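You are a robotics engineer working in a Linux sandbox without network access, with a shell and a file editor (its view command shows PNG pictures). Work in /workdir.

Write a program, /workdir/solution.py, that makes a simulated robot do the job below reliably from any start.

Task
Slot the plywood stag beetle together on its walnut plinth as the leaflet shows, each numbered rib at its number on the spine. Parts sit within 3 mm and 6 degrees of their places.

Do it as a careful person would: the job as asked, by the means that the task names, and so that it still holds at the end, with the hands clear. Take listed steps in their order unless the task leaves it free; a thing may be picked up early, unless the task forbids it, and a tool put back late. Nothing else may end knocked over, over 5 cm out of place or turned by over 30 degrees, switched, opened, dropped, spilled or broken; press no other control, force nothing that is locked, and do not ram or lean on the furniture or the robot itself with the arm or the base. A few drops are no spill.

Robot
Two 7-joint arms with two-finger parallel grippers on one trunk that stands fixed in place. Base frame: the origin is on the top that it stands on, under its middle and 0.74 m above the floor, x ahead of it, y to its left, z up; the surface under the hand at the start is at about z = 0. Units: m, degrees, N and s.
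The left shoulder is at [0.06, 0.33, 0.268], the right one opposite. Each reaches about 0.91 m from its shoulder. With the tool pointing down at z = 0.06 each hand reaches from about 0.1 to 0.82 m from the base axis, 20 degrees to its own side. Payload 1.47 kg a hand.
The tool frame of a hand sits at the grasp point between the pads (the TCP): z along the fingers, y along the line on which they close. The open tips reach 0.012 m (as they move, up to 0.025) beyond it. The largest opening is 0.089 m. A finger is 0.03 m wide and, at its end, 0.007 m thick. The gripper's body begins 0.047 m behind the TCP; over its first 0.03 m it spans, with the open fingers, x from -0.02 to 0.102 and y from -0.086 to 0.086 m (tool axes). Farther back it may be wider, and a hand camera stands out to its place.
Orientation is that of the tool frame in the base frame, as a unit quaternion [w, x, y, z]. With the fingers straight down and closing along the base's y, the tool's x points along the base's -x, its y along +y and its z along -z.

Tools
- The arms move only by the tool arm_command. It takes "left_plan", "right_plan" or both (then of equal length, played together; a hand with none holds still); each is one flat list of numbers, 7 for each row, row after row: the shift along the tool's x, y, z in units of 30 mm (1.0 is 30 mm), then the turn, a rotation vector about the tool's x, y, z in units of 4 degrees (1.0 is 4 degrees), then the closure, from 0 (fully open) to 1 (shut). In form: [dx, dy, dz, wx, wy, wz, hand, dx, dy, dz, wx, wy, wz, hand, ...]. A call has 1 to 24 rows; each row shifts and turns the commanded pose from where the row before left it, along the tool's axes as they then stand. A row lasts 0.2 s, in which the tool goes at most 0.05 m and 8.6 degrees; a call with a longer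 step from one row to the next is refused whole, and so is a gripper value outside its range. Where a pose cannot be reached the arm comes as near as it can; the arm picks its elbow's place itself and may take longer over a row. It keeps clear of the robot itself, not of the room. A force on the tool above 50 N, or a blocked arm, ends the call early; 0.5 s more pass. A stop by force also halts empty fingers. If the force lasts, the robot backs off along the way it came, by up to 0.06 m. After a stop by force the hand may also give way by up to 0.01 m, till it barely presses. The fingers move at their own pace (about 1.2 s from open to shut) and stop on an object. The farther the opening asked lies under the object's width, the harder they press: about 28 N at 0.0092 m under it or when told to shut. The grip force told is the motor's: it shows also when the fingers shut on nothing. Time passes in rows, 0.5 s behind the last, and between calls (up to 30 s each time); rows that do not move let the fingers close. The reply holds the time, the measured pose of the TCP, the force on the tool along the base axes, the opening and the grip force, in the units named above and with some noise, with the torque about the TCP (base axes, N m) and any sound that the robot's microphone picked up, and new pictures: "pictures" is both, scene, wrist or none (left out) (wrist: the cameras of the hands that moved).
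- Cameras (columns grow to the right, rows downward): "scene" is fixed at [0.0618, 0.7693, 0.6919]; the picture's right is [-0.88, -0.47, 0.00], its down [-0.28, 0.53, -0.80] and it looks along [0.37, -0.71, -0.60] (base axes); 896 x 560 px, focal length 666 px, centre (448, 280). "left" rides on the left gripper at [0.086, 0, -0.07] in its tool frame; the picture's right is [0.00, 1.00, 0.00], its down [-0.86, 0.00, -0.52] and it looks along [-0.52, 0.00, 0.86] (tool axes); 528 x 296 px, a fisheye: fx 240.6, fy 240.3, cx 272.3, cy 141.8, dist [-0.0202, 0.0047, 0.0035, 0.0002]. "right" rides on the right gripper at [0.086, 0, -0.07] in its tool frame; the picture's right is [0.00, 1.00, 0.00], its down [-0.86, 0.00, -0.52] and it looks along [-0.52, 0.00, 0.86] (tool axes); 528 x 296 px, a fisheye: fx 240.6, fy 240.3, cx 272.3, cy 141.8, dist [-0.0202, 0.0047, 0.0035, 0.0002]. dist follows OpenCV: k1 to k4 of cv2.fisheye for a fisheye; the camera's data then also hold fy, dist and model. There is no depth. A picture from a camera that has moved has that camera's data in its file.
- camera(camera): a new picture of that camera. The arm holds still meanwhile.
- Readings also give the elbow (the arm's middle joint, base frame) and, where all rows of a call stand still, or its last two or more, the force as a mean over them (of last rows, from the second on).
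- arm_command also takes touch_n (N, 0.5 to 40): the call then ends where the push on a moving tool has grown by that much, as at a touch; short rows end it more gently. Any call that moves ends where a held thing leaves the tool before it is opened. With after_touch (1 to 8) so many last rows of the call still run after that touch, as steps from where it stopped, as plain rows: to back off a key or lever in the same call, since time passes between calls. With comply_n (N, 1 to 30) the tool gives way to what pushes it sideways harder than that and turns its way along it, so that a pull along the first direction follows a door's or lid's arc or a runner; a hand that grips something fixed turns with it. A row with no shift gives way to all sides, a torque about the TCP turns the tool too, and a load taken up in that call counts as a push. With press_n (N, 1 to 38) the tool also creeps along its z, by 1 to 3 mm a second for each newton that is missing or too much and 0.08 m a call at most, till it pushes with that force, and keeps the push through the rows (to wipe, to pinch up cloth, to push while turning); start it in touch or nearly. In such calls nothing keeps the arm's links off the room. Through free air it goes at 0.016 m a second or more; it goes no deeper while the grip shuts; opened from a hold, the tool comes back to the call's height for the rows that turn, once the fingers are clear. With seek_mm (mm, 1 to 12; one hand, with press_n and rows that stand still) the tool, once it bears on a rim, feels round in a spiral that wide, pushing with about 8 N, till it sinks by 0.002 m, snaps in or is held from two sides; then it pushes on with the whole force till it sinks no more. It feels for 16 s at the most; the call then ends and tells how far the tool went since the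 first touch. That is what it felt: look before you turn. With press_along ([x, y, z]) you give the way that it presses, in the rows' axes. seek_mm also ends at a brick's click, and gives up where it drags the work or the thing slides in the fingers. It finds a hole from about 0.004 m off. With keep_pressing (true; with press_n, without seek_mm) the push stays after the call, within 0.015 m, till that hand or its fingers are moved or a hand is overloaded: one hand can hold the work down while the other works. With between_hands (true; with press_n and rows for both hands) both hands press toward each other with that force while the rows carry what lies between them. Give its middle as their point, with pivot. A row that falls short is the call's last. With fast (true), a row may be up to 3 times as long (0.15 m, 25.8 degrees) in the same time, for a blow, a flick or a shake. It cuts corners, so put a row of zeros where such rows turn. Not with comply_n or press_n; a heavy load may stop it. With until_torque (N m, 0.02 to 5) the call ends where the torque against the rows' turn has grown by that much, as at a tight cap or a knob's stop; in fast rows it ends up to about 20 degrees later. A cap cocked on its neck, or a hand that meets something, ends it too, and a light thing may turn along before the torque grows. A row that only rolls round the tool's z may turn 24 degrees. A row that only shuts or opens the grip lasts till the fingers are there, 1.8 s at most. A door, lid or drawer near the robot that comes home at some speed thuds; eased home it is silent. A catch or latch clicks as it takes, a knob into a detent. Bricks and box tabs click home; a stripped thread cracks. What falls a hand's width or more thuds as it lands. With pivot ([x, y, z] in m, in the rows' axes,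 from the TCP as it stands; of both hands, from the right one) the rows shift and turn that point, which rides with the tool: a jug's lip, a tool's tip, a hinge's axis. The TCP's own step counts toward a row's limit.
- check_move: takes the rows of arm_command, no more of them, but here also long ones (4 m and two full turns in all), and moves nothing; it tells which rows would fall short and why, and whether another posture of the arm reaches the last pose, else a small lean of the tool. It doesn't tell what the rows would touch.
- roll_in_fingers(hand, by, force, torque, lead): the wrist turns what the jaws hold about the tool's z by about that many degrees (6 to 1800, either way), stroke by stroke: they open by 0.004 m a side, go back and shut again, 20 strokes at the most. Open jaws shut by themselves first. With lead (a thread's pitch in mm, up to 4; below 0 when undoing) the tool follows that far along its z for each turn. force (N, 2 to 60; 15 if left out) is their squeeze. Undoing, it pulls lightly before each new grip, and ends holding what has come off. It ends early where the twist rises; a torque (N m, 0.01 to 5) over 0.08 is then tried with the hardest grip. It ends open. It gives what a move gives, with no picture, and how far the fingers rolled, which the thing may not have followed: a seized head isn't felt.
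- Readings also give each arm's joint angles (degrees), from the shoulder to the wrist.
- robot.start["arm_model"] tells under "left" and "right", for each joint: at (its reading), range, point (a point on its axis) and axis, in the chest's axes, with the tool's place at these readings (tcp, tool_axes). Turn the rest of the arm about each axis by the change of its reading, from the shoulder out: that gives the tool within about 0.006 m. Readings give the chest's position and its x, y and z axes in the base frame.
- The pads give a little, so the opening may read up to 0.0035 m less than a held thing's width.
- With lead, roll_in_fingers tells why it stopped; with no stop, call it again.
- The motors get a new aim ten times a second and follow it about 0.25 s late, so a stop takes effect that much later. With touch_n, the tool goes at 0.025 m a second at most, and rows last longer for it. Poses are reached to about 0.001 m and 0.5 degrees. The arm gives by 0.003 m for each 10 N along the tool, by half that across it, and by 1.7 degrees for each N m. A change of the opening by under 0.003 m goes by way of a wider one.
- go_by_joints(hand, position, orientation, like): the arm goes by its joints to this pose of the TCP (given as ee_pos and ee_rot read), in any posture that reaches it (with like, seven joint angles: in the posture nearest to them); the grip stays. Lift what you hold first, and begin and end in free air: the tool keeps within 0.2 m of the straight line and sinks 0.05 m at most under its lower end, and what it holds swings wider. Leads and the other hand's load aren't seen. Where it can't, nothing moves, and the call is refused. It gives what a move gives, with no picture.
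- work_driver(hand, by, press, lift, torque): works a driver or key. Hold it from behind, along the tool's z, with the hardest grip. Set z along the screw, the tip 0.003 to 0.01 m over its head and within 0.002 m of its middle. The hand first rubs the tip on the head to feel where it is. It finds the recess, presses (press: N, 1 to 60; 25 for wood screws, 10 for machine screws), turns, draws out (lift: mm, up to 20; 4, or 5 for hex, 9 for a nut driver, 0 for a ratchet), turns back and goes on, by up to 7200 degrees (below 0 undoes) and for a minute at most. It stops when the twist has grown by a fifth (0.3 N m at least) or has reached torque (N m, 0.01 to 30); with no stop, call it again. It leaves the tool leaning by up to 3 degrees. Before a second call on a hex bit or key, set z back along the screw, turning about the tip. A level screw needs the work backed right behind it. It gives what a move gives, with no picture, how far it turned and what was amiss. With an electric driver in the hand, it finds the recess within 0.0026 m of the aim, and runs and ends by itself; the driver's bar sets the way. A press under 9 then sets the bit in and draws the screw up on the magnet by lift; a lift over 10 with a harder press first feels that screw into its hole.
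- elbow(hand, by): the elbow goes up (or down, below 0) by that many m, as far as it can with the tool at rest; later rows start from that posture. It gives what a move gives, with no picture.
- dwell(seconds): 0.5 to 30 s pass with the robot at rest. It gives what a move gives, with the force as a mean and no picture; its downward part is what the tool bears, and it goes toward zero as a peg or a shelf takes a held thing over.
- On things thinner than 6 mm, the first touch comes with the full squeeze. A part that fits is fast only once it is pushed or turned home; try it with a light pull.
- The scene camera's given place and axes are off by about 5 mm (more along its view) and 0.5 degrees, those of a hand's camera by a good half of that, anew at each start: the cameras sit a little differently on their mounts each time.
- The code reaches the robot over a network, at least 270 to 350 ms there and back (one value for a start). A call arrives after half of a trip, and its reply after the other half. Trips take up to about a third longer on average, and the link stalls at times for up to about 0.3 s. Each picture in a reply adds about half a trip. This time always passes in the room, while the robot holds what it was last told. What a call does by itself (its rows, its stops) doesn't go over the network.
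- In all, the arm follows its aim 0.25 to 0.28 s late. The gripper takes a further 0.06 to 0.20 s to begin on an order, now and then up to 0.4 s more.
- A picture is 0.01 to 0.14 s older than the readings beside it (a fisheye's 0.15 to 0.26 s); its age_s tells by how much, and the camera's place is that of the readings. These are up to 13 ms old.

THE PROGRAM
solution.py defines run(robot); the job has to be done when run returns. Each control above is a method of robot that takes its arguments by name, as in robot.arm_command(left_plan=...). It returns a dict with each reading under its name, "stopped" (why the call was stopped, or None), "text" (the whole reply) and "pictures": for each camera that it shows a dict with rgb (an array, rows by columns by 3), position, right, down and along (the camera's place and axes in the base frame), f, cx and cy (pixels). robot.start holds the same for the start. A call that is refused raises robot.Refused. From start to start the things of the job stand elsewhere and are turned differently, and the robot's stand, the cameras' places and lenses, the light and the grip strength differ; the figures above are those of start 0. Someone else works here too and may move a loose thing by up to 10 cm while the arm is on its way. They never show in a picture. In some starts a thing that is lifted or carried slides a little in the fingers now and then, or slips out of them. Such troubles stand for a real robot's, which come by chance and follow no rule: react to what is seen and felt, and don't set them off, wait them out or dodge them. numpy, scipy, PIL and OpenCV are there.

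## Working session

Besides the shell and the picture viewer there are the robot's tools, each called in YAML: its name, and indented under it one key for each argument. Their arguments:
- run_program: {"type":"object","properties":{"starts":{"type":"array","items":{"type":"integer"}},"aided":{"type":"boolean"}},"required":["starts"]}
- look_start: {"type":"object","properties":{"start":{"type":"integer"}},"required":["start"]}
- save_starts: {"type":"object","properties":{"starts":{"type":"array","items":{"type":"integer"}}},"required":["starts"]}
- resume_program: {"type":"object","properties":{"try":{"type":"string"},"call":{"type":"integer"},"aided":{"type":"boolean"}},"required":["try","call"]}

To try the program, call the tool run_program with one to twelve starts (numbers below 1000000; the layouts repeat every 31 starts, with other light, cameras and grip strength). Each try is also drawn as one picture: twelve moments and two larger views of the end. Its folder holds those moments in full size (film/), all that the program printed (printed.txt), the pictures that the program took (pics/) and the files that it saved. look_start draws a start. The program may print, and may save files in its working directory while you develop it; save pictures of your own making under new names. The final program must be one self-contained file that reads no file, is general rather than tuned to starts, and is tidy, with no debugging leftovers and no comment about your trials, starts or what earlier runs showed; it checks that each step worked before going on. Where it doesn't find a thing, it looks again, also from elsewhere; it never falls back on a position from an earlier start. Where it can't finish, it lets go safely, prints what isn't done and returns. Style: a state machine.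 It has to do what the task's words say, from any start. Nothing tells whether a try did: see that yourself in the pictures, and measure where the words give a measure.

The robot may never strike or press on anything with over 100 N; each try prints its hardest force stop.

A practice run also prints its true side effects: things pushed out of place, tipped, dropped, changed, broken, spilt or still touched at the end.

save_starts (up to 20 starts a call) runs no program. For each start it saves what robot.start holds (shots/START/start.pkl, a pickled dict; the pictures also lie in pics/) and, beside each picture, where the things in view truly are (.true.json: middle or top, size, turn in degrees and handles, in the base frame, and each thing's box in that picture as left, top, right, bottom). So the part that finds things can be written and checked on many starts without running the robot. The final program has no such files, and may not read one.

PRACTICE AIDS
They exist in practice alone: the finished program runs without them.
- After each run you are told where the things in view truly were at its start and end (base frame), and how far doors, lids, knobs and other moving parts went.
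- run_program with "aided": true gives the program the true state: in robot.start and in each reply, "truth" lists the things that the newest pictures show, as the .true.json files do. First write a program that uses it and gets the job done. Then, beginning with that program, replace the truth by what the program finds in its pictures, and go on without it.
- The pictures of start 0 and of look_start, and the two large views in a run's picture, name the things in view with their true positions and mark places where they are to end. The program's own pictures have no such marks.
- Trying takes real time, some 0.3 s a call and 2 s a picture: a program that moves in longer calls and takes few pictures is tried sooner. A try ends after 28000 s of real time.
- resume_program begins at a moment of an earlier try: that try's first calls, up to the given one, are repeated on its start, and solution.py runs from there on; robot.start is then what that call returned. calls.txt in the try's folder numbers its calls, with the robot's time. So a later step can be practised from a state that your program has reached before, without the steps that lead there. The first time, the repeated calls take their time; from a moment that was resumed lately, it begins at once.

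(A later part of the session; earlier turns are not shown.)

```bash
cd /workdir && cat src/d_vision.py src/e_survey.py
```

```text
# ---------------------------------------------------------------- cameras and model fitting

CAMERA_MOUNT = shift(86, 0, -70) @ turn(y=-31.1) @ turn(z=90)
LENS_ANGLE = 1.06   # radians from the axis within which the fisheye shows a picture
HUE = 1.6 * (np.eye(3) - 1 / 3)   # takes the grey, and with it the shadows on the table, out of a colour


def post(pose, width, height):
    return pose, Thing("post", [lying([rectangle(0, 0, width, width, width / 2.1)], 0, height, UNKNOWN, UNKNOWN, 30)])


POSTS = [*(post(shift(*foot), 126, 340) for foot in FEET), post(shift(), 120, 110), post(shift(22) @ turn(y=-12), 60, 700)]


@lru_cache(None)
def hand_shape(gap):
    """The hand, a little enlarged, as something that hides things from a camera."""
    return Thing("hand", [lying([rectangle(*(low + high)[:2] / 2, *(high - low)[:2] + (4, 1))],
                                low[2], high[2] + 2, None, None) for low, high in hand_boxes(gap)[:-1]])


class View:
    """A hand camera's picture, with where both hands were when it was taken."""

    def __init__(self, arm, picture, hands):
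        self.arm, self.tool, self.hands = arm, arm.pose, hands
        self.image = picture["rgb"].astype(np.float32)
        self.focal = np.array([picture["f"], picture["fy"]])
        self.centre = np.array([picture["cx"], picture["cy"]])
        self.distortion = np.r_[picture["dist"][::-1], 1]

    @property
    def pose(self):
        return self.tool @ self.arm.camera.local

    def project(self, points):
        seen = apply(inverse(self.pose), points)
        radius = np.hypot(seen[..., 0], seen[..., 1]) + 1e-9
        angle = np.minimum(np.arctan2(radius, seen[..., 2]), 1.5)
        scale = angle * np.polyval(self.distortion, angle ** 2) / radius
        return seen[..., :2] * scale[..., None] * self.focal + self.centre

    def rays(self, pixels):
        flat = (pixels - self.centre) / self.focal
        bent = np.linalg.norm(flat, axis=-1, keepdims=True) + 1e-9
        angle = bent
        for _ in range(3):
            angle = bent / np.polyval(self.distortion, angle ** 2)
        return np.concatenate([flat / bent * np.sin(angle), np.cos(angle)], -1) @ self.pose[:3, :3].T

    def shows(self, pixels, margin=3, widest=LENS_ANGLE):
        """Which pixels lie in the lens's circle and above the gripper's body."""
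        angle = np.linalg.norm((pixels - self.centre) / self.focal, axis=-1)
        last = np.array(self.image.shape[1::-1]) - (1, 24) - margin
        return (angle < widest) & (pixels > margin).all(-1) & (pixels < last).all(-1)

    def colours(self, pixels):
        pixels = pixels.astype(np.float32)
        return cv2.remap(self.image, pixels[..., 0], pixels[..., 1], cv2.INTER_CUBIC, borderMode=cv2.BORDER_REPLICATE)

    def render(self, pixels, things):
        """What the pixels should show: distance and colour (NaN on the hands, UNKNOWN off the table)."""
        origin, rays = self.pose[:3, 3], self.rays(pixels.reshape(-1, 2))
        depth = np.full(len(rays), np.inf)
        colour = np.where(rays[:, 2:] < -0.3, TABLE, UNKNOWN).astype(float)
        robot = [(tool, hand_shape(round(gap))) for tool, gap in self.hands] + POSTS
        for pose, thing in [(thing.pose, thing) for thing in things] + robot:
            toward = apply(pose, thing.middle) - origin
            near = np.flatnonzero(toward @ toward - np.maximum(rays @ toward, 0) ** 2 < thing.radius ** 2)
            for prism in thing.prisms if len(near) else ():
                into = inverse(pose @ prism.frame)
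                index, distance, on_face = prism.cast(apply(into, origin), rays[near] @ into[:3, :3].T)
                nearer = distance < depth[near[index]]
                index = near[index[nearer]]
                depth[index] = distance[nearer]
                colour[index] = np.where(on_face[nearer, None], prism.face, prism.rim) if prism.face else np.nan
        return depth.reshape(pixels.shape[:-1]), colour.reshape(*pixels.shape[:-1], 3)


class Edges:
    """A thing's visible edge points in one view, each with how well the picture matches across the edge."""

    STEP, SPAN = 0.5, 6   # a profile has 2 * SPAN + 1 samples, STEP pixels apart

    def __init__(self, view, thing, things, reach):
        self.view, self.thing = view, thing
        contour, tangents = thing.contour(apply(inverse(thing.pose), view.pose[:3, 3]))
        points = apply(thing.pose, contour)
        pixels = view.project(points)
        along = view.project(points + tangents @ thing.pose[:3, :3].T) - pixels
        distance = np.linalg.norm(points - view.pose[:3, 3], axis=1)
        keep = np.flatnonzero(view.shows(pixels, 5) & (np.linalg.norm(along, axis=1) * distance > 60))
        keep = keep[view.render(pixels[keep], things)[0] > distance[keep] - 0.7]
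        normals = unit(along[keep])[:, ::-1] * (1, -1)
        expected = view.render(self.across(pixels[keep], normals, 4 * self.SPAN + 1.5, self.STEP / 4), things)[1]
        unknown = (expected[..., 2] == UNKNOWN[2]).any(1)
        middle = expected.shape[1] // 2
        contrast = np.linalg.norm(expected[:, middle + 1] - expected[:, middle - 2], axis=1)
        usable = (contrast > 35) & ~np.isnan(expected).any((1, 2))
        keep = keep[usable]
        self.points, self.pixels, self.normals = contour[keep], pixels[keep], normals[usable]
        self.reach = round(reach / self.STEP)
        self.scores = np.zeros((0, 2 * self.reach + 1))
        if len(keep):
            expected = expected[usable].reshape(len(keep), -1, 4, 3).mean(2)
            seen = view.colours(self.across(self.pixels, self.normals, self.SPAN + self.reach, self.STEP))
            self.scores = self.correlate(expected @ HUE, seen @ HUE, np.zeros(len(keep), bool))
            if not thing.glossy:
                self.scores = np.maximum(self.scores, self.correlate(expected, seen, unknown[usable]))

    @staticmethod
    def across(pixels, normals, count, step):
        return pixels[:, None] + normals[:, None] * (np.arange(-count, count + 0.1) * step)[:, None]

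    @staticmethod
    def correlate(expected, seen, unknown):
        """Normalised correlation of the colour slopes; against an unknown background, of either sign."""
        pattern = np.diff(cv2.GaussianBlur(expected, (9, 1), 1.5, borderType=cv2.BORDER_REPLICATE), axis=1)
        pattern[unknown] = pattern[unknown].mean(2, keepdims=True)
        strength = np.sqrt((pattern ** 2).sum((1, 2)))[:, None]
        windows = np.lib.stride_tricks.sliding_window_view(np.diff(seen, axis=1), pattern.shape[1], axis=1)
        channels = np.einsum("nsck,nkc->nsc", windows, pattern)
        product = np.where(unknown[:, None], np.sqrt(3 * (channels ** 2).sum(2)), channels.sum(2))
        floor = np.where(unknown[:, None], 6, 3 + 0.12 * strength)
        return product / strength / np.sqrt((windows ** 2).sum((2, 3)) + floor ** 2)

    def offsets(self):
        """How far the edges have moved across themselves since the profiles were taken, in pixels."""
        return ((self.view.project(apply(self.thing.pose, self.points)) - self.pixels) * self.normals).sum(1)


class Fit:
    """Moves the free things (or cameras) until the edges of the watched things match the views.

    free maps each to its uncertainty: shifts along and turns about axes through its middle, which are
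    its own if another thing carries it, and else those of the table or the hand.
    """

    def __init__(self, views, things, watched, free):
        self.views, self.things, self.watched = views, things, watched
        self.origins = {body: body.local for body in free}
        self.sigma = np.concatenate(list(free.values())).astype(float)
        self.axes = np.flatnonzero(self.sigma)
        self.value = np.zeros(len(self.axes))   # in units of the uncertainty
        self.agreement = {}

    def place(self, value):
        twists = np.zeros(len(self.sigma))
        twists[self.axes] = value * self.sigma[self.axes]
        for (body, origin), twist in zip(self.origins.items(), twists.reshape(-1, 6)):
            frame = origin @ shift(*body.middle)
            frame = frame if isinstance(body.parent, Thing) else shift(*frame[:3, 3])
            body.local = frame @ shift(*twist[:3]) @ turn(*twist[3:]) @ inverse(frame) @ origin

    def undo(self):
        self.place(0 * self.value)

    def run(self, reaches=(6, 2)):
        for number, reach in enumerate(reaches):
            edges = [Edges(view, thing, self.things, reach) for view in self.views for thing in self.watched]
            scores = np.vstack([e.scores for e in edges])
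            owners = np.repeat([self.watched.index(e.thing) for e in edges], [len(e.scores) for e in edges])
            slopes = np.zeros((len(scores), len(self.axes)))
            for axis, nudge in enumerate(0.01 * np.eye(len(self.axes))):
                self.place(self.value + nudge)
                slopes[:, axis] = np.concatenate([e.offsets() for e in edges]) / 0.01
            step = self.search(scores, slopes) if number == 0 and reach > 2 else 0 * self.value
            step, matched = self.polish(scores, slopes, step)
            self.value = self.value + step
            self.place(self.value)
            self.agreement = {thing: matched[owners == k] for k, thing in enumerate(self.watched)}
        return self

    def search(self, scores, slopes):
        """The step with the best total score, by ever finer random sampling."""
        random, best = np.random.default_rng(0), 0 * self.value
        rows = np.arange(0, len(scores), 1 + len(scores) // 400)
        if not len(rows):
            return best
        for spread, blur in ((1.2, 2.5), (0.5, 1.5), (0.2, 1), (0.07, 0.5)):
            merit = cv2.GaussianBlur(np.clip(scores[rows], 0, 1) ** 2, (13, 1), blur)
            merit = np.pad(merit, ((0, 0), (1, 1)), constant_values=0.05)
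            trials = np.vstack([best, best + spread * random.standard_normal((1500, len(best)))])
            columns = np.rint(trials @ slopes[rows].T / Edges.STEP).astype(int) + merit.shape[1] // 2
            total = merit[np.arange(len(rows)), np.clip(columns, 0, merit.shape[1] - 1)].mean(1)
            best = trials[np.argmax(total - 0.003 * ((trials + self.value) ** 2).sum(1))]
        return best

    def polish(self, scores, slopes, step):
        """Robust least squares on the nearest peaks of the scores; also tells which edges then match."""
        before, peak, after = scores[:, :-2], scores[:, 1:-1], scores[:, 2:]
        columns = np.arange(peak.shape[1]) - peak.shape[1] // 2
        places = (columns + 0.5 * (after - before) / np.maximum(2 * peak - before - after, 1e-6)) * Edges.STEP
        places = np.where((peak > before) & (peak >= after) & (peak > 0.5), places, 99)
        rows = np.arange(len(scores))
        for tolerance in (1.5, 1.0, 0.6, 0.5, 0.5):
            misses = places - (slopes @ step)[:, None]
            nearest = np.abs(misses).argmin(1)
            miss = misses[rows, nearest]
            weight = peak[rows, nearest] ** 2 / (1 + (miss / tolerance) ** 2) ** 2 * (np.abs(miss) < 3)
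            normal = slopes.T @ (weight[:, None] * slopes) + np.eye(len(step))
            step = step + np.linalg.solve(normal, slopes.T @ (weight * miss) - self.value - step)
        return step, np.abs(miss) < 1

    def support(self, *things):
        """The share of these things' expected edges that the views really show."""
        matched = np.concatenate([self.agreement[thing] for thing in things or self.watched])
        return matched.sum() / (len(matched) + 2)

    def denies(self, thing, share):
        """Whether clearly less than this share of a thing's expected edges shows."""
        matched = self.agreement[thing]
        return matched.sum() + 2 < share * len(matched)

    def evidence(self):
        """The edges that show, less a penalty for those that should and do not."""
        matched = np.concatenate(list(self.agreement.values()))
        return matched.sum() - 1.5 * (~matched).sum()

    def beats(self, other, margin):
        """Whether this is a good fit, and better than another by a margin for each edge."""
        edges = sum(map(len, self.agreement.values()))
        return self.support() > 0.66 and self.evidence() > other.evidence() + margin * (edges + 18)


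# ---------------------------------------------------------------- finding things without a guess

CELL = 4
LEVELS = 0, 16, 24   # of the table and the tops of the racks and the plinth
GRID = np.stack(np.meshgrid(np.arange(-200, 690, CELL), np.arange(-800, 840, CELL), indexing="ij"), -1).astype(float)


def tones(view):
    """Per pixel, as logarithms relative to the table: lightness, red over green, green over blue."""
    log = np.log(cv2.GaussianBlur(view.image, (3, 3), 0.7) + 6)
    tone = np.dstack([log[..., 1], log[..., 0] - log[..., 1], log[..., 1] - log[..., 2]])
    pixels = view.project(np.insert(GRID[60:180:3, 95:320:3], 2, 0, -1))
    column, row = pixels[view.shows(pixels)].astype(int).T
    bright = np.vstack([tone[row, column][tone[row, column, 0] > 4.1], (5, 0, 0)])
    coolest = bright[bright[:, 1:].sum(1).argsort()[:1 + len(bright) // 2]]
    return tone - np.median(coolest, axis=0)


def is_ply(light, red, yellow):
    return (red + yellow > 0.35) & (light > -0.15)


def is_walnut(light, red, yellow):
    return (red + yellow > 0.3) & (light < -0.15) & (light > -1.5) & (red > 0.22) & (red < 0.85)


def is_paper(light, red, yellow):
    return (red + yellow > 0.08) & (red < 0.4) & (light > -0.1)


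def is_yellow(light, red, yellow):
    return (yellow > 0.6) & (light > -0.6) & (red < 0.7)


def is_wood(light, red, yellow):
    return (red + yellow > 0.3) & (red < 0.75)


def is_red(light, red, yellow):
    return red > 0.6


def is_black(light, red, yellow):
    return (light < -0.55) & (red < 0.75)


LOOKS_LIKE = {YELLOW: is_yellow, SHADED_PLY: is_wood, RED: is_red, BLACK: is_black, GREY: is_black}


class Chart:
    """Views laid over the table, as far as they show it or the bare tops of the known things."""

    def __init__(self, views, things):
        self.views, self.things = views, things
        self.sheets = [self.sort_out(view) for view in views]

    def sort_out(self, view):
        """A view's tones, where it should show a bare surface, and where something may be lying on that."""
        height, width = view.image.shape[:2]
        pixels = np.stack(np.meshgrid(np.arange(0.5, width, 2), np.arange(0.5, height, 2)), -1)
        expected, tone = view.render(pixels, self.things)[1], tones(view)
        bare, odd = np.zeros((2, height, width), bool)
        for surface in (TABLE, PLY, WALNUT):
            zone = view.shows(pixels, 3, 1.0) & (expected == surface).all(-1)
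            zone = cv2.erode(cv2.resize(zone.astype(np.uint8), (width, height)), np.ones((5, 5))) > 0
            if zone.any():
                change = np.linalg.norm((tone - np.median(tone[zone], axis=0)) / (0.7, 0.3, 0.6), axis=-1)
                bare, odd = bare | zone, odd | zone & ((change > 1) | (surface == TABLE))
        return np.moveaxis(tone, -1, 0), bare, odd

    def shares(self, kind, points, unseen=0.0):
        """For an array of rows of points, the share of the views that show this kind of colour there.

        Near views count most.
        """
        votes, counts = 0.01 * unseen, 0.01
        for view, (tone, bare, odd) in zip(self.views, self.sheets):
            layers = np.dstack([kind(*tone) & odd, bare]).astype(np.float32)
            layers = cv2.remap(layers, view.project(points).astype(np.float32), None, cv2.INTER_LINEAR)
            weight = (430 / np.linalg.norm(points - view.pose[:3, 3], axis=-1).clip(330)) ** 4
            votes, counts = votes + weight * layers[..., 0], counts + weight * layers[..., 1]
        return votes / counts

    def plan(self, kind, height, unseen=0.0):
        return self.shares(kind, np.insert(GRID, 2, height, -1), unseen)

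    @staticmethod
    def peaks(score, apart, count):
        for _ in range(count):
            cell = np.unravel_index(score.argmax(), score.shape)
            if score[cell] > 0.02:
                yield cell
            score = np.where(np.linalg.norm(GRID - GRID[cell], axis=-1) < apart, 0, score)

    def rectangles(self, kind, thing, count):
        """The poses at which the top of a slab stands out best."""
        plan, angles, scores = self.plan(kind, thing.high[2], 0.3), range(-90, 90, 5), []
        offsets = CELL * np.stack(np.mgrid[-52:53, -52:53], -1)
        for angle in angles:
            outside = (np.abs(offsets @ about_z(angle)[:2, :2]) - thing.high[:2]).max(-1)
            zones = outside < 0, (outside < 0) & (outside > -20), (outside > 0) & (outside < 20)
            kernel = sum(weight * zone / zone.sum() for weight, zone in zip((0.5, 0.5, -0.7), zones))
            scores.append(cv2.filter2D(plan, -1, kernel, borderType=cv2.BORDER_CONSTANT))
        best = np.argmax(scores, axis=0)
        return [shift(*GRID[cell]) @ turn(z=angles[best[cell]]) for cell in self.peaks(np.max(scores, 0), 150, count)]

    def leaflet_foot(self):
        """The middle of the line behind which paper begins."""
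        plan = self.plan(is_paper, 0) * (GRID[..., 0] > 400) * (np.abs(GRID[..., 1]) < 560)
        kernel = np.outer([-1] * 5 + [0] + [1] * 5, np.ones(434 // CELL))
        return [shift(*GRID[cell]) for cell in self.peaks(cv2.filter2D(plan, -1, kernel), 60, 3)]

    def spots(self, part, likelihood, count):
        """Places where a lone patch of about the part's size shows, the plainest and likeliest first."""
        plan = np.max([self.plan(LOOKS_LIKE[part.prisms[0].face], height) for height in (8, 22, 36)], axis=0)
        radius = part.high[0] / CELL
        score = cv2.GaussianBlur(plan ** 2, (0, 0), 1 + radius / 3) - 1.5 * cv2.GaussianBlur(plan, (0, 0), 6 + radius)
        return [GRID[cell] for cell in self.peaks(score * likelihood, 12 + part.high[0], count)]


class Hull:
    """The space around a spot, rated by how well the views there agree with the colour of a lost part."""

    VOXEL = 2

    def __init__(self, chart, part, spot):
        reach = part.radius + 25
        self.part, self.corner = part, np.r_[spot - reach, -3]
        points = self.corner + np.stack(np.mgrid[:2 * reach:self.VOXEL, :2 * reach:self.VOXEL, :100:self.VOXEL], -1)
        self.rating = chart.shares(LOOKS_LIKE[part.prisms[0].face], points.reshape(len(points), -1, 3), 0.4)
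        self.rating = self.rating.reshape(points.shape[:3])
        slabs = [thing for thing in chart.things if not isinstance(thing, Part)]
        self.rating[distance_to(slabs, points) < -0.5] = -0.3
        weights = self.rating.clip(0.01).ravel() ** 5
        self.random = np.random.default_rng(0)
        self.seeds = self.random.choice(points.reshape(-1, 3), 12000, p=weights / weights.sum())
        self.probes = part.probes() - part.middle

    def rate(self, rating, axes, middles, outside):
        """For poses of the part, how much better the space within it is rated than that around it."""
        points = middles[:, None] + (axes @ self.probes.reshape(-1, 3).T).transpose(0, 2, 1)
        index = ((points - self.corner) / self.VOXEL + 0.5).astype(int).clip(0, np.array(rating.shape) - 1)
        return rating[tuple(np.moveaxis(index, -1, 0))].reshape(len(axes), 2, -1).mean(2) @ (1, -outside)

    def poses(self, resting, count):
        """The part's most likely poses, each with its merit: resting on a level surface, or else lying anyhow."""
        part, random, number = self.part, self.random, len(self.seeds)
        rests = np.array(part.rests)[random.integers(len(part.rests), size=number)]
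        axes = about_z(random.uniform(0, 360, number)) @ rests[:, :3, :3]
        if not resting:
            axes = Rotation.from_rotvec(random.normal(0, 0.4, (number, 3))).as_matrix() @ axes
        middles = self.seeds - np.einsum("nij,nj->ni", axes, random.choice(self.probes[0], number))
        if resting:
            middles[:, 2] = rests[:, 2] @ np.r_[part.middle, 1] + random.choice(LEVELS, number)
        free = np.array([1, 1, not resting, not resting, not resting, 1])
        for blur, keep in ((4, 240), (2.5, 120), (1.5, 60), (0.8, 60)):
            rate = partial(self.rate, gaussian_filter(self.rating, blur / self.VOXEL), outside=0.8 - blur / 8)
            best = np.argsort(-rate(axes, middles))[:keep]
            axes, middles = axes[best], middles[best]
            for _ in range(4):
                steps = np.insert(random.normal(0, 0.8 * blur, (keep, 9, 6)) * free, 0, 0, axis=1).reshape(-1, 6)
                axes = Rotation.from_rotvec(2 * steps[:, 3:] / part.radius).as_matrix() @ axes.repeat(10, axis=0)
                middles = steps[:, :3] + middles.repeat(10, axis=0)
                merits = rate(axes, middles).reshape(keep, 10)
                best = 10 * np.arange(keep) + merits.argmax(1)
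                axes, middles, merits = axes[best], middles[best], merits.max(1)
        found = []
        for k in np.argsort(-merits):
            pose = np.vstack([np.c_[axes[k], middles[k] - axes[k] @ part.middle], (0, 0, 0, 1)])
            if len(found) < count and all(part.distance(pose, other) > 3 for _, other in found):
                found.append((merits[k], pose))
        return found
```

```bash
cd /workdir && cat src/f_reach.py src/g_arm.py
```

```text
# ---------------------------------------------------------------- reach and clearance

UPPER_ARM, FOREARM, WRIST = np.array([52.5, 0, 293]), np.array([-77.5, 0, 342.5]), np.array([-76, 0, 246.8])
JOINT_RANGE = np.array([(-175, 175), (-116, 118), (-175, 175), (-3, 179), (-175, 175), (-95, 178), (-175, 175)])
FARTHEST = 690   # nothing of the robot goes farther ahead than this
# balls (x, y, z, radius) that cover the camera mast, the arm's links, and the hand without its fingers
MAST_BALLS = [(0, 0, z, 64) for z in (0, 40, 80)] + [(22 - 0.22 * z, 0, z, 42) for z in range(120, 760, 30)]
LINK_BALLS = ([(0, 0, 0, 100), (0, 0, 90, 95), (10, 0, 190, 70), (52, 0, 293, 95)],
              [(-60, 0, 70, 85), (-77, 0, 160, 55), (-77, 0, 250, 65), (-77, 0, 342, 70)], [(-76, 0, 20, 55)])
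HAND_BALLS = [(0, 0, -165, 45), (-8, 0, -105, 58), (0, 0, -65, 45), (92, 0, -82, 22), (60, 0, -125, 15)]
BEYOND_SHOULDER, BEYOND_ELBOW = np.s_[:, 2:], np.s_[:, 5:]   # of an arm's balls


def spin(angles, i, j):
    """Rotation matrices that turn axis i toward axis j."""
    angles = np.radians(angles)
    matrix = np.zeros(np.shape(angles) + (3, 3))
    matrix[..., 3 - i - j, 3 - i - j] = 1
    matrix[..., i, i] = matrix[..., j, j] = np.cos(angles)
    matrix[..., j, i], matrix[..., i, j] = np.sin(angles), -np.sin(angles)
    return matrix


def about_z(angles):
    return spin(angles, 0, 1)


def about_y(angles):
    return spin(angles, 2, 0)


def within_range(postures):
    return postures[((postures > JOINT_RANGE[:, 0] + 4) & (postures < JOINT_RANGE[:, 1] - 4)).all(1)]


def wrist_bend(postures):
    """By how much the wrist's joints in these postures differ from where the arm loses a freedom."""
    return np.c_[postures[:, 4] - np.copysign(90, postures[:, 4]), postures[:, 5] + 8]


def outward(pose):
    """The level direction in which a pose lies from the nearest of the robot's posts."""
    return unit(min((pose[:2, 3] - post for post in (*FEET, (0, 0))), key=np.linalg.norm))


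def box_distance(points, low, high):
    """Signed distance of points from a box."""
    outside = np.maximum(low - points, points - high)
    return np.linalg.norm(np.maximum(outside, 0), axis=-1) + np.minimum(outside.max(-1), 0)


def distance_to(things, points):
    """Distance of points from the table and from the boxes around the things."""
    distances = [box_distance(apply(inverse(thing.pose @ prism.frame), points), prism.low, prism.high)
                 for thing in things for prism in thing.prisms]
    return np.min([points[..., 2], *distances], axis=0)


def ball_gap(a, b):
    """The least distance between two sets of balls."""
    a, b = a.reshape(-1, 1, 4), b.reshape(1, -1, 4)
    return (np.linalg.norm(a[..., :3] - b[..., :3], axis=-1) - a[..., 3] - b[..., 3]).min()


@lru_cache(None)
def hand_points(gap):
    """Points on the edges and faces of the hand's boxes."""
    return np.vstack([list(itertools.product(*np.linspace(low, high, 4).T)) for low, high in hand_boxes(gap)])


def hand_distance(tool, gap, points):
    """How near a hand is to the nearest of these points, up to 10 mm."""
    boxes = hand_boxes(round(gap))
    return box_distance(apply(inverse(tool), points)[:, None], boxes[:, 0], boxes[:, 1]).min(initial=10)


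def hand_clearance(tool, gap, things):
    """How near the hand comes to the things as it sinks straight down to a pose."""
    hand = apply(tool, hand_points(round(gap)))
    things = [thing for thing in things if box_distance(thing.centre, hand.min(0), hand.max(0)) < thing.radius + 10]
    clearance = distance_to([thing for thing in things if not isinstance(thing, Part)], hand).min()
    if clearance < 0:
        return clearance
    points = np.vstack([np.empty((0, 3)), *(apply(thing.pose, thing.points) for thing in things)])
    points = points[((points > hand.min(0) - 10) & (points < hand.max(0) + 10)).all(1)]
    points = np.vstack([points - (0, 0, rise) for rise in (0, 10, 25, 45)])
    return min(clearance, hand_distance(tool, gap, points[points[:, 2] > hand[:, 2].min() - 10]))


class Linkage:
    """The kinematics of one arm; side is 1 for the left and -1 for the right."""

    def __init__(self, side):
        self.shoulder = np.array([60, 330 * side, 268])
        self.signs = np.array([-side, 1, -side, 1, -side, 1, -side])
        own, other = FEET[::side]   # the robot keeps a hand much farther from the other arm than from its own
        self.fixtures = np.array([*MAST_BALLS, (*own, 268, 72), (*other, 268, 135),
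                                  *((*foot, z, radius) for foot, radius in ((own, 58), (other, 112))
                                    for z in range(0, 300, 40))])

    def frames(self, joints):
        """Origins and axes of the upper arm, the forearm, the wrist and the tool in these postures."""
        q = np.atleast_2d(joints) * self.signs
        upper = about_z(q[:, 0]) @ about_y(q[:, 1]) @ about_z(q[:, 2])
        fore = upper @ about_y(q[:, 3])
        last = fore @ about_z(q[:, 4]) @ about_y(q[:, 5])
        elbow = self.shoulder + upper @ UPPER_ARM
        wrist = elbow + fore @ FOREARM
        return [(np.broadcast_to(self.shoulder, elbow.shape), upper), (elbow, fore), (wrist, last),
                (wrist + last @ WRIST, last @ about_z(q[:, 6] + 180))]

    def tool(self, joints):
        origins, axes = self.frames(joints)[-1]
        return np.vstack([np.c_[axes[0], origins[0]], (0, 0, 0, 1)])

    def balls(self, joints, hand):
        """Balls that cover the arm in these postures, those of the hand (given in the tool frame) last."""
        links = [np.array(balls, float) for balls in (*LINK_BALLS, hand)]
        centres = np.hstack([origin[:, None] + balls[:, :3] @ axes.transpose(0, 2, 1)
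                             for (origin, axes), balls in zip(self.frames(joints), links)])
        return np.dstack([centres, np.broadcast_to(np.vstack(links)[:, 3], centres.shape[:2])])

    def solutions(self, tool):
        """All postures that reach a pose well within the joints' ranges, for each degree of the last joint."""
        q7 = np.arange(-170.0, 171)
        last = tool[:3, :3] @ about_z(-q7 - 180)
        back = np.einsum("nji,nj->ni", last, self.shoulder - tool[:3, 3] + last @ WRIST)
        a, b = np.linalg.norm(UPPER_ARM), np.linalg.norm(FOREARM)
        found = []
        with np.errstate(invalid="ignore"):
            q4 = np.degrees(np.arccos(((back ** 2).sum(1) - a * a - b * b) / (2 * a * b))
                            + math.atan2(*UPPER_ARM[::2]) - math.atan2(*FOREARM[::2]))
            seen = -(about_y(-q4) @ UPPER_ARM + FOREARM)
            for branch in (1, -1):
                q6 = np.degrees(branch * np.arccos(seen[:, 2] / np.hypot(back[:, 0], back[:, 2]))
                                - np.arctan2(back[:, 0], back[:, 2]))
                turned = np.einsum("nij,nj->ni", about_y(q6), back)
                q5 = np.degrees(np.arctan2(0, seen[:, 0]) - np.arctan2(turned[:, 1], turned[:, 0]))
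                upper = last @ about_y(-q6) @ about_z(-q5) @ about_y(-q4)
                for s in (1, -1):
                    first = np.degrees([np.arctan2(s * upper[:, 1, 2], s * upper[:, 0, 2]), s * np.arccos(upper[:, 2, 2]),
                                        np.arctan2(s * upper[:, 2, 1], -s * upper[:, 2, 0])])
                    found.append(np.c_[first.T, q4, wrap(q5), wrap(q6), q7] * self.signs)
            return within_range(np.vstack(found))

    def nearby(self, tool, joints):
        """The posture, if there is one, to which the least changes of the joints lead on the way to a pose."""
        for _ in range(4):
            origins, axes = self.frames(joints + 0.001 * np.eye(8, 7, -1))[-1]
            errors = np.c_[tool[:3, 3] - origins, 200 * (tool[:3, :3] - axes).reshape(8, 9)]
            joints = joints + 0.001 * np.linalg.lstsq((errors[0] - errors[1:]).T, errors[0], rcond=1e-3)[0]
        return within_range(joints[None][[np.abs(errors[0]).max() < 1]])

    def track(self, start, end, joints):
        """The postures along a straight move without a turn (None if the arm cannot follow it smoothly)."""
        way, postures = (end - start)[:3, 3], [joints]
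        for share in np.linspace(0, 1, 1 + math.ceil(np.linalg.norm(way) / 30))[1:]:
            pose = shift(*share * way) @ start
            found = self.nearby(pose, postures[-1])
            found = found if len(found) else self.solutions(pose)
            steps = np.linalg.norm(found - postures[-1], axis=1)
            if steps.min(initial=360) > 30:
                return None
            postures.append(found[steps.argmin()])
        return np.array(postures)

    def ranked(self, tool):
        """A few unlike postures with how awkward they are, the most natural (elbow up, joints mid-range) first."""
        found = self.solutions(tool)
        found = found[(np.abs(found[:, [0, 2]]) < (140, 50)).all(1)]
        found = found[np.linalg.norm(wrist_bend(found), axis=1) > 28]
        slack = np.minimum(found - JOINT_RANGE[:, 0], JOINT_RANGE[:, 1] - found)
        cost = (found[:, 2] / 15) ** 2 + (found[:, 4] / 110) ** 4 + (np.clip(16 - slack, 0, None) ** 2).sum(1) / 60
        for _ in range(5):
            if len(found):
                best = found[cost.argmin()]
                yield best, cost.min()
                unlike = np.abs(found - best).max(1) > 12
                found, cost = found[unlike], cost[unlike]


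# ---------------------------------------------------------------- the arms

ARMS_APART = 30
# to be tried in turn: the height to which the hand rises, the number of tucked postures on its way, their tightness
ROUTES = ([(height, 0, 0) for height in (0, 150, 190, 240, 290)]
          + [(height, count, tight) for height in (190, 290, 0) for count in (1, 2) for tight in (0, 1)])
GIVE = 0.15   # mm by which a hand yields sideways to a newton


class Trouble(Exception):
    """A step did not work out."""


class NoWay(Trouble):
    """An arm cannot get where it is wanted."""


class Surprise(Trouble):
    """The table is not as it was believed to be."""


class Lost(Surprise):
    """A thing is not where it was believed to be."""

    def __init__(self, thing, how="is not where it was"):
        super().__init__(f"the {thing.name} {how}")
        self.thing = thing


def viewpoint(target, distance, azimuth, elevation):
    """The tool pose from which the camera sees the target along this direction, clear of the fingers."""
    camera = turn(z=azimuth) @ turn(y=elevation - 67) @ DOWN @ CAMERA_MOUNT
    camera[:3, 3] = apply(shift(*target) @ turn(z=azimuth) @ turn(y=elevation), (-distance, 0, 0))
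    return camera @ inverse(CAMERA_MOUNT)


def tucked(joints, tight):
    """A posture like this one, with the hand upright and high, in the middle of the reach or nearer."""
    shoulder, elbow, bend = (-40, 135, 85) if tight else (-15, 125, 70)
    wrist = (math.copysign(165, joints[4]), -bend) if abs(joints[4]) > 115 else (0, bend)
    return np.array([np.clip(joints[0] + joints[2], -100, 100), shoulder, 0, elbow, *wrist, joints[6]])


def direct(swing):
    """Whether the TCP keeps near enough to the straight line for the robot to take this very swing."""
    track = swing[:, -1, :3]
    stray = np.linalg.norm(track - np.linspace(track[0], track[-1], len(track)), axis=1).max()
    return stray < 170 and track[:, 2].min() > min(track[0, 2], track[-1, 2]) - 40


class Camera:
    """Where a hand camera sits on its hand."""

    def __init__(self, arm):
        self.parent, self.local, self.middle = arm, CAMERA_MOUNT, np.zeros(3)


class Arm:
    known = True

    def __init__(self, robot, kit, name):
        self.robot, self.kit, self.name = robot, kit, name
        self.side = 1 if name == "left" else -1
        self.linkage, self.camera, self.other = Linkage(self.side), Camera(self), None
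        self.read(robot.start)
        self.aim, self.closure, self.stopped = self.pose, 0.0, None

    def read(self, reply):
        w, *xyz = reply[self.name + "_ee_rot"]
        self.pose = shift(*1000 * np.array(reply[self.name + "_ee_pos"]))
        self.pose[:3, :3] = Rotation.from_quat([*xyz, w]).as_matrix()
        self.joints = np.array(reply[self.name + "_joint angles"])
        self.gap = 1000 * reply[self.name + "_grip_width"]
        self.force = np.array(reply.get(self.name + "_mean force") or reply[self.name + "_force"])

    def call(self, control, **arguments):
        reply = getattr(self.robot, control)(**arguments)
        self.read(reply)
        self.other.read(reply)
        self.stopped = reply["stopped"]
        if self.stopped:
            self.aim = self.pose
        for arm in (self, self.other):
            if self.kit.on(arm) and arm.gap < 2.5:
                self.aim = self.pose
                raise Lost(self.kit.on(arm)[0], "has left the fingers")
        return reply

    # ---- moves by rows

    def follow(self, poses, **options):
        """One row to each pose. Returns the last reply."""
        for first in range(0, len(poses), 24):
            plan = []
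            for pose in poses[first:first + 24]:
                step = inverse(self.aim) @ pose
                plan += [*step[:3, 3] / 30, *rotation_vector(step) / 4, self.closure]
                self.aim = pose
            reply = self.call("arm_command", **{self.name + "_plan": [float(v) for v in plan]}, **options)
            if self.stopped or separation(self.aim, self.pose)[0] > 8:
                self.aim = self.pose
                break
        return reply

    def move(self, *legs, **options):
        """Straight legs, each (pose, mm a row). Returns whether the hand got to their end."""
        poses = [self.aim]
        for target, pace in legs:
            start = poses[-1]
            distance, angle = separation(start, target)
            rows = max(1, math.ceil(distance / pace), math.ceil(angle / 7))
            way, twist = target[:3, 3] - start[:3, 3], rotation_vector(inverse(start) @ target)
            poses += [shift(*way * k / rows) @ start @ turn(*twist * k / rows) for k in range(1, rows + 1)]
        self.follow(poses[1:], **options)
        return not self.stopped and separation(poses[-1], self.pose)[0] < 8

    def set_gap(self, gap):
        closure = float(np.interp(gap, (0, 5.9, 18.1, 44.1, 61.9, 88.9), (1, 0.93, 0.8, 0.5, 0.3, 0)))
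        if closure != self.closure:
            self.closure = closure
            self.follow([self.aim])

    def let_go(self, gap):
        self.set_gap(gap)
        self.move((shift(z=24) @ self.aim, 6), (shift(z=50) @ self.aim, 15))

    def lower(self, target, seat):
        """Feels its way down to a pose, trying harder and a little aside wherever the held part is held up.

        A part that has got into the snug end of its seat is never drawn back, for that would lift the model.
        Returns whether it has got that far.
        """
        centre, depth, stuck = np.zeros(2), min(seat.stroke, (self.pose - target)[2, 3]), 0
        while stuck < 18:
            snug = depth < seat.snug
            spread = (0.12 if snug else 0.25) * math.sqrt(max(stuck - 1, 0))
            twisted = target @ turn(*spread * sin(100 * stuck) * target[2, :3])
            tried = shift(*centre + spread * about_z(137.5 * stuck)[:2, 0]) @ twisted
            if stuck:
                self.move((shift(z=(self.pose - target)[2, 3] if snug else depth + 2.5) @ tried, 1.5))
            self.move((shift(z=-0.7) @ tried, min(3.5, seat.force) / 3), touch_n=min(3.5 + stuck, seat.force))
            *offset, height = (self.pose - target)[:3, 3]
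            if height < min(1.1 + 0.3 * stuck, 2.4):
                return True
            stuck += 1
            if height < depth - 1.5:
                centre, depth, stuck = offset + GIVE * self.force[:2], height, 0
        return depth < seat.snug

    def picture(self):
        picture = self.follow([self.aim], pictures="wrist")["pictures"][self.name]
        axes = np.array([picture["right"], picture["down"], picture["along"]]).T
        self.pose = self.pose.copy()
        self.pose[:3, :3] = Rotation.from_matrix(axes @ CAMERA_MOUNT[:3, :3].T).as_matrix()
        return View(self, picture, [(arm.pose, arm.gap) for arm in (self, self.other)])

    # ---- free moves

    def balls(self, joints):
        """Balls that cover the arm and what it holds; the last one marks the TCP."""
        hand = HAND_BALLS + [(0, side * (self.gap / 2 + out), z, radius)
                             for side in (1, -1) for out, z, radius in ((4, 8, 19), (20, -38, 28))]
        for part in self.kit.on(self):
            hand += [(*point, 4) for point in apply(part.local, part.points[::12])]
        return self.linkage.balls(joints, hand + [(0, 0, 0, 0)])

    def self_room(self, balls):
        """The least distance of forearm and hand from the robot's fixed parts and the wall."""
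        outer = balls[BEYOND_ELBOW]
        return min((FARTHEST - outer[..., 0] - outer[..., 3]).min(), ball_gap(outer, self.linkage.fixtures))

    @staticmethod
    def room(balls, things):
        """The least distance of forearm and hand from the table and the things."""
        outer = balls[BEYOND_ELBOW]
        return (distance_to(things, outer[..., :3]) - outer[..., 3]).min()

    def posture(self, tool, retreat=np.eye(4)):
        """The posture for a pose that allows a shift from there, and how awkward it is (or None and infinity)."""
        for joints, cost in self.linkage.ranked(tool):
            postures = self.linkage.track(tool, retreat @ tool, joints)
            if postures is not None:
                balls = self.linkage.balls(postures, HAND_BALLS)
                free = min(self.self_room(balls), self.room(balls, self.kit.scenery()))
                if free > 3:
                    return joints, cost + max(25 - free, 0) / 8
        return None, np.inf

    def swing(self, start, end):
        """The balls swept between two postures, and the stops on the way.

        These keep the TCP near straight lines and lead a laden hand around the straight wrist.
        """
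        postures = np.linspace(start, end, 3 + int(np.abs(start - end).max() / 3))
        swept, middle = self.balls(postures), (start + end) / 2
        bends = np.linalg.norm(wrist_bend(postures), axis=1)
        if self.kit.on(self) and bends.min() < min(24, bends[0], bends[-1]):
            middle = postures[bends.argmin()]
            middle[4:6] += (50 - bends.min()) * unit(wrist_bend(middle[None])[0])
        elif direct(swept):
            return swept, [end]
        swings, stops = zip(self.swing(start, middle), self.swing(middle, end))
        return np.vstack(swings), sum(stops, [])

    def climb(self, pose, joints, height):
        """A pose lifted toward a height, slanting away from the robot if need be, and the postures on the way."""
        rise, things = max(height - pose[2, 3], 0), self.kit.resting()
        for slant in (0, 0.5, 1):
            top = shift(*slant * rise * outward(pose), rise) @ pose
            postures = self.linkage.track(pose, top, joints)
            if postures is not None:
                balls = self.balls(postures)
                if (self.self_room(balls) > min(self.self_room(balls[:1]) - 2, 5)
                        and self.room(balls, things) > min(self.room(balls[:1], things) - 5, 8)):
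                    return top, postures
        return self.climb(pose, joints, height - 30)

    def routes(self, target, joints):
        """Clear ways: up to a pose, swings through postures, down from a pose. With the balls swept."""
        for height, detours, tight in ROUTES:
            (start, up), (end, down) = self.climb(self.aim, self.joints, height), self.climb(target, joints, height)
            between = ([], [(up[-1] + down[-1]) / 2], [up[-1], down[-1]])[detours]
            postures = [up[-1], *(tucked(posture, tight) for posture in between), down[-1]]
            swings, stops = zip(*map(self.swing, postures, postures[1:]))
            swung = np.vstack(swings)
            if (self.room(swung, self.kit.resting()) > 8
                    and self.self_room(swung) > min(self.self_room(swung[[0, -1]]) - 2, -3)):
                yield (start, end), sum(stops, []), np.vstack([self.balls(up), swung, self.balls(down)])

    def gap_to(self, swept, joints=None):
        """The distance of this arm's moving links from the balls that the other arm sweeps."""
        return ball_gap(swept, self.balls(self.joints if joints is None else joints)[BEYOND_SHOULDER])

    def go(self, target, joints=None, priority=True):
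        """Takes the hand to a pose around all that is known.

        With priority the other arm gives way; where this one hems it in, this one draws back first.
        """
        joints = self.posture(target)[0] if joints is None else joints
        if joints is None:
            raise NoWay(f"the {self.name} arm cannot reach there")
        for _ in range(3):
            apart, wanted = min(ARMS_APART, self.other.gap_to(self.balls(self.joints)) - 5), []
            for ends, stops, swept in self.routes(target, joints):
                if self.other.gap_to(swept) > apart and self.travel(ends, stops, target):
                    return
                wanted.append(swept)
            if not (priority and wanted):
                break
            if not self.other.make_way(wanted[0]) and not self.make_way(self.other.balls(self.other.joints)):
                break
        raise NoWay(f"the {self.name} arm finds no clear way")

    def travel(self, ends, stops, target):
        """Follows a route. Returns False where the robot will not."""
        if separation(self.aim, ends[0])[0] > 1 and not self.move((ends[0], 30)):
            return False
        for pose, joints in zip([*map(self.linkage.tool, stops[:-1]), ends[1]], stops):
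            x, y, z, w = Rotation.from_matrix(pose[:3, :3]).as_quat().tolist()
            try:
                self.call("go_by_joints", hand=self.name, position=(pose[:3, 3] / 1000).tolist(),
                          orientation=[w, x, y, z], like=joints.tolist())
            except self.robot.Refused:
                return False
            if self.stopped:
                raise Surprise(f"the {self.name} arm was stopped: {self.stopped}")
            self.aim = pose
        if separation(self.aim, target)[0] < 1 or self.move((target, 8), touch_n=6):
            return True
        stopped = self.stopped
        self.move((ends[1], 15))
        if stopped:
            raise Surprise(f"the {self.name} hand met something")
        return False

    def hover(self, stance, priority=True):
        """Goes to where a stance is drawn back to."""
        pose = stance.back @ stance.tool
        self.go(pose, self.linkage.track(stance.tool, pose, stance.joints)[-1], priority)

    def parking(self, azimuth, radius):
        return shift(*self.linkage.shoulder[:2], 330) @ turn(z=azimuth * self.side) @ shift(radius) @ turn(x=180)

    def make_way(self, swept):
        """Parks the arm toward its own side, clear of what the other arm sweeps. Returns whether it could."""
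        parks = []
        for azimuth, radius in ((45, 280), (75, 280), (75, 380), (100, 400), (20, 400)):
            pose = self.parking(azimuth, radius)
            joints = next(self.linkage.ranked(pose))[0]
            parks.append((min(self.gap_to(swept, joints), 3 * ARMS_APART), pose, joints))
        try:
            self.go(*max(parks, key=lambda park: park[0])[1:], priority=False)
        except NoWay:
            return False
        return True

    def look(self, target, sights, keep_clear=None):
        """A picture of a point along the best feasible sight, each (cost, distance, azimuth, elevation).

        With keep_clear, the balls of the other arm at its work, that arm stays where it is.
        """
        options = []
        for cost, *sight in sorted(sights):
            if len(options) > 2 and cost > options[2][0]:
                break
            pose = viewpoint(target, *sight)
            joints, awkward = self.posture(pose)
            if joints is None or self.room(self.balls(joints), self.kit.resting()) < 15:
                continue
            if keep_clear is None or self.gap_to(keep_clear, joints) > ARMS_APART + 5:
                options.append((cost + awkward / 2 + np.abs(joints - self.joints).max() / 100, pose, joints))
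                options.sort(key=lambda option: option[0])
        for _, pose, joints in options[:6]:
            try:
                self.go(pose, joints, priority=keep_clear is None)
                return self.picture()
            except NoWay:
                continue
        raise NoWay(f"the {self.name} arm cannot look there")
```

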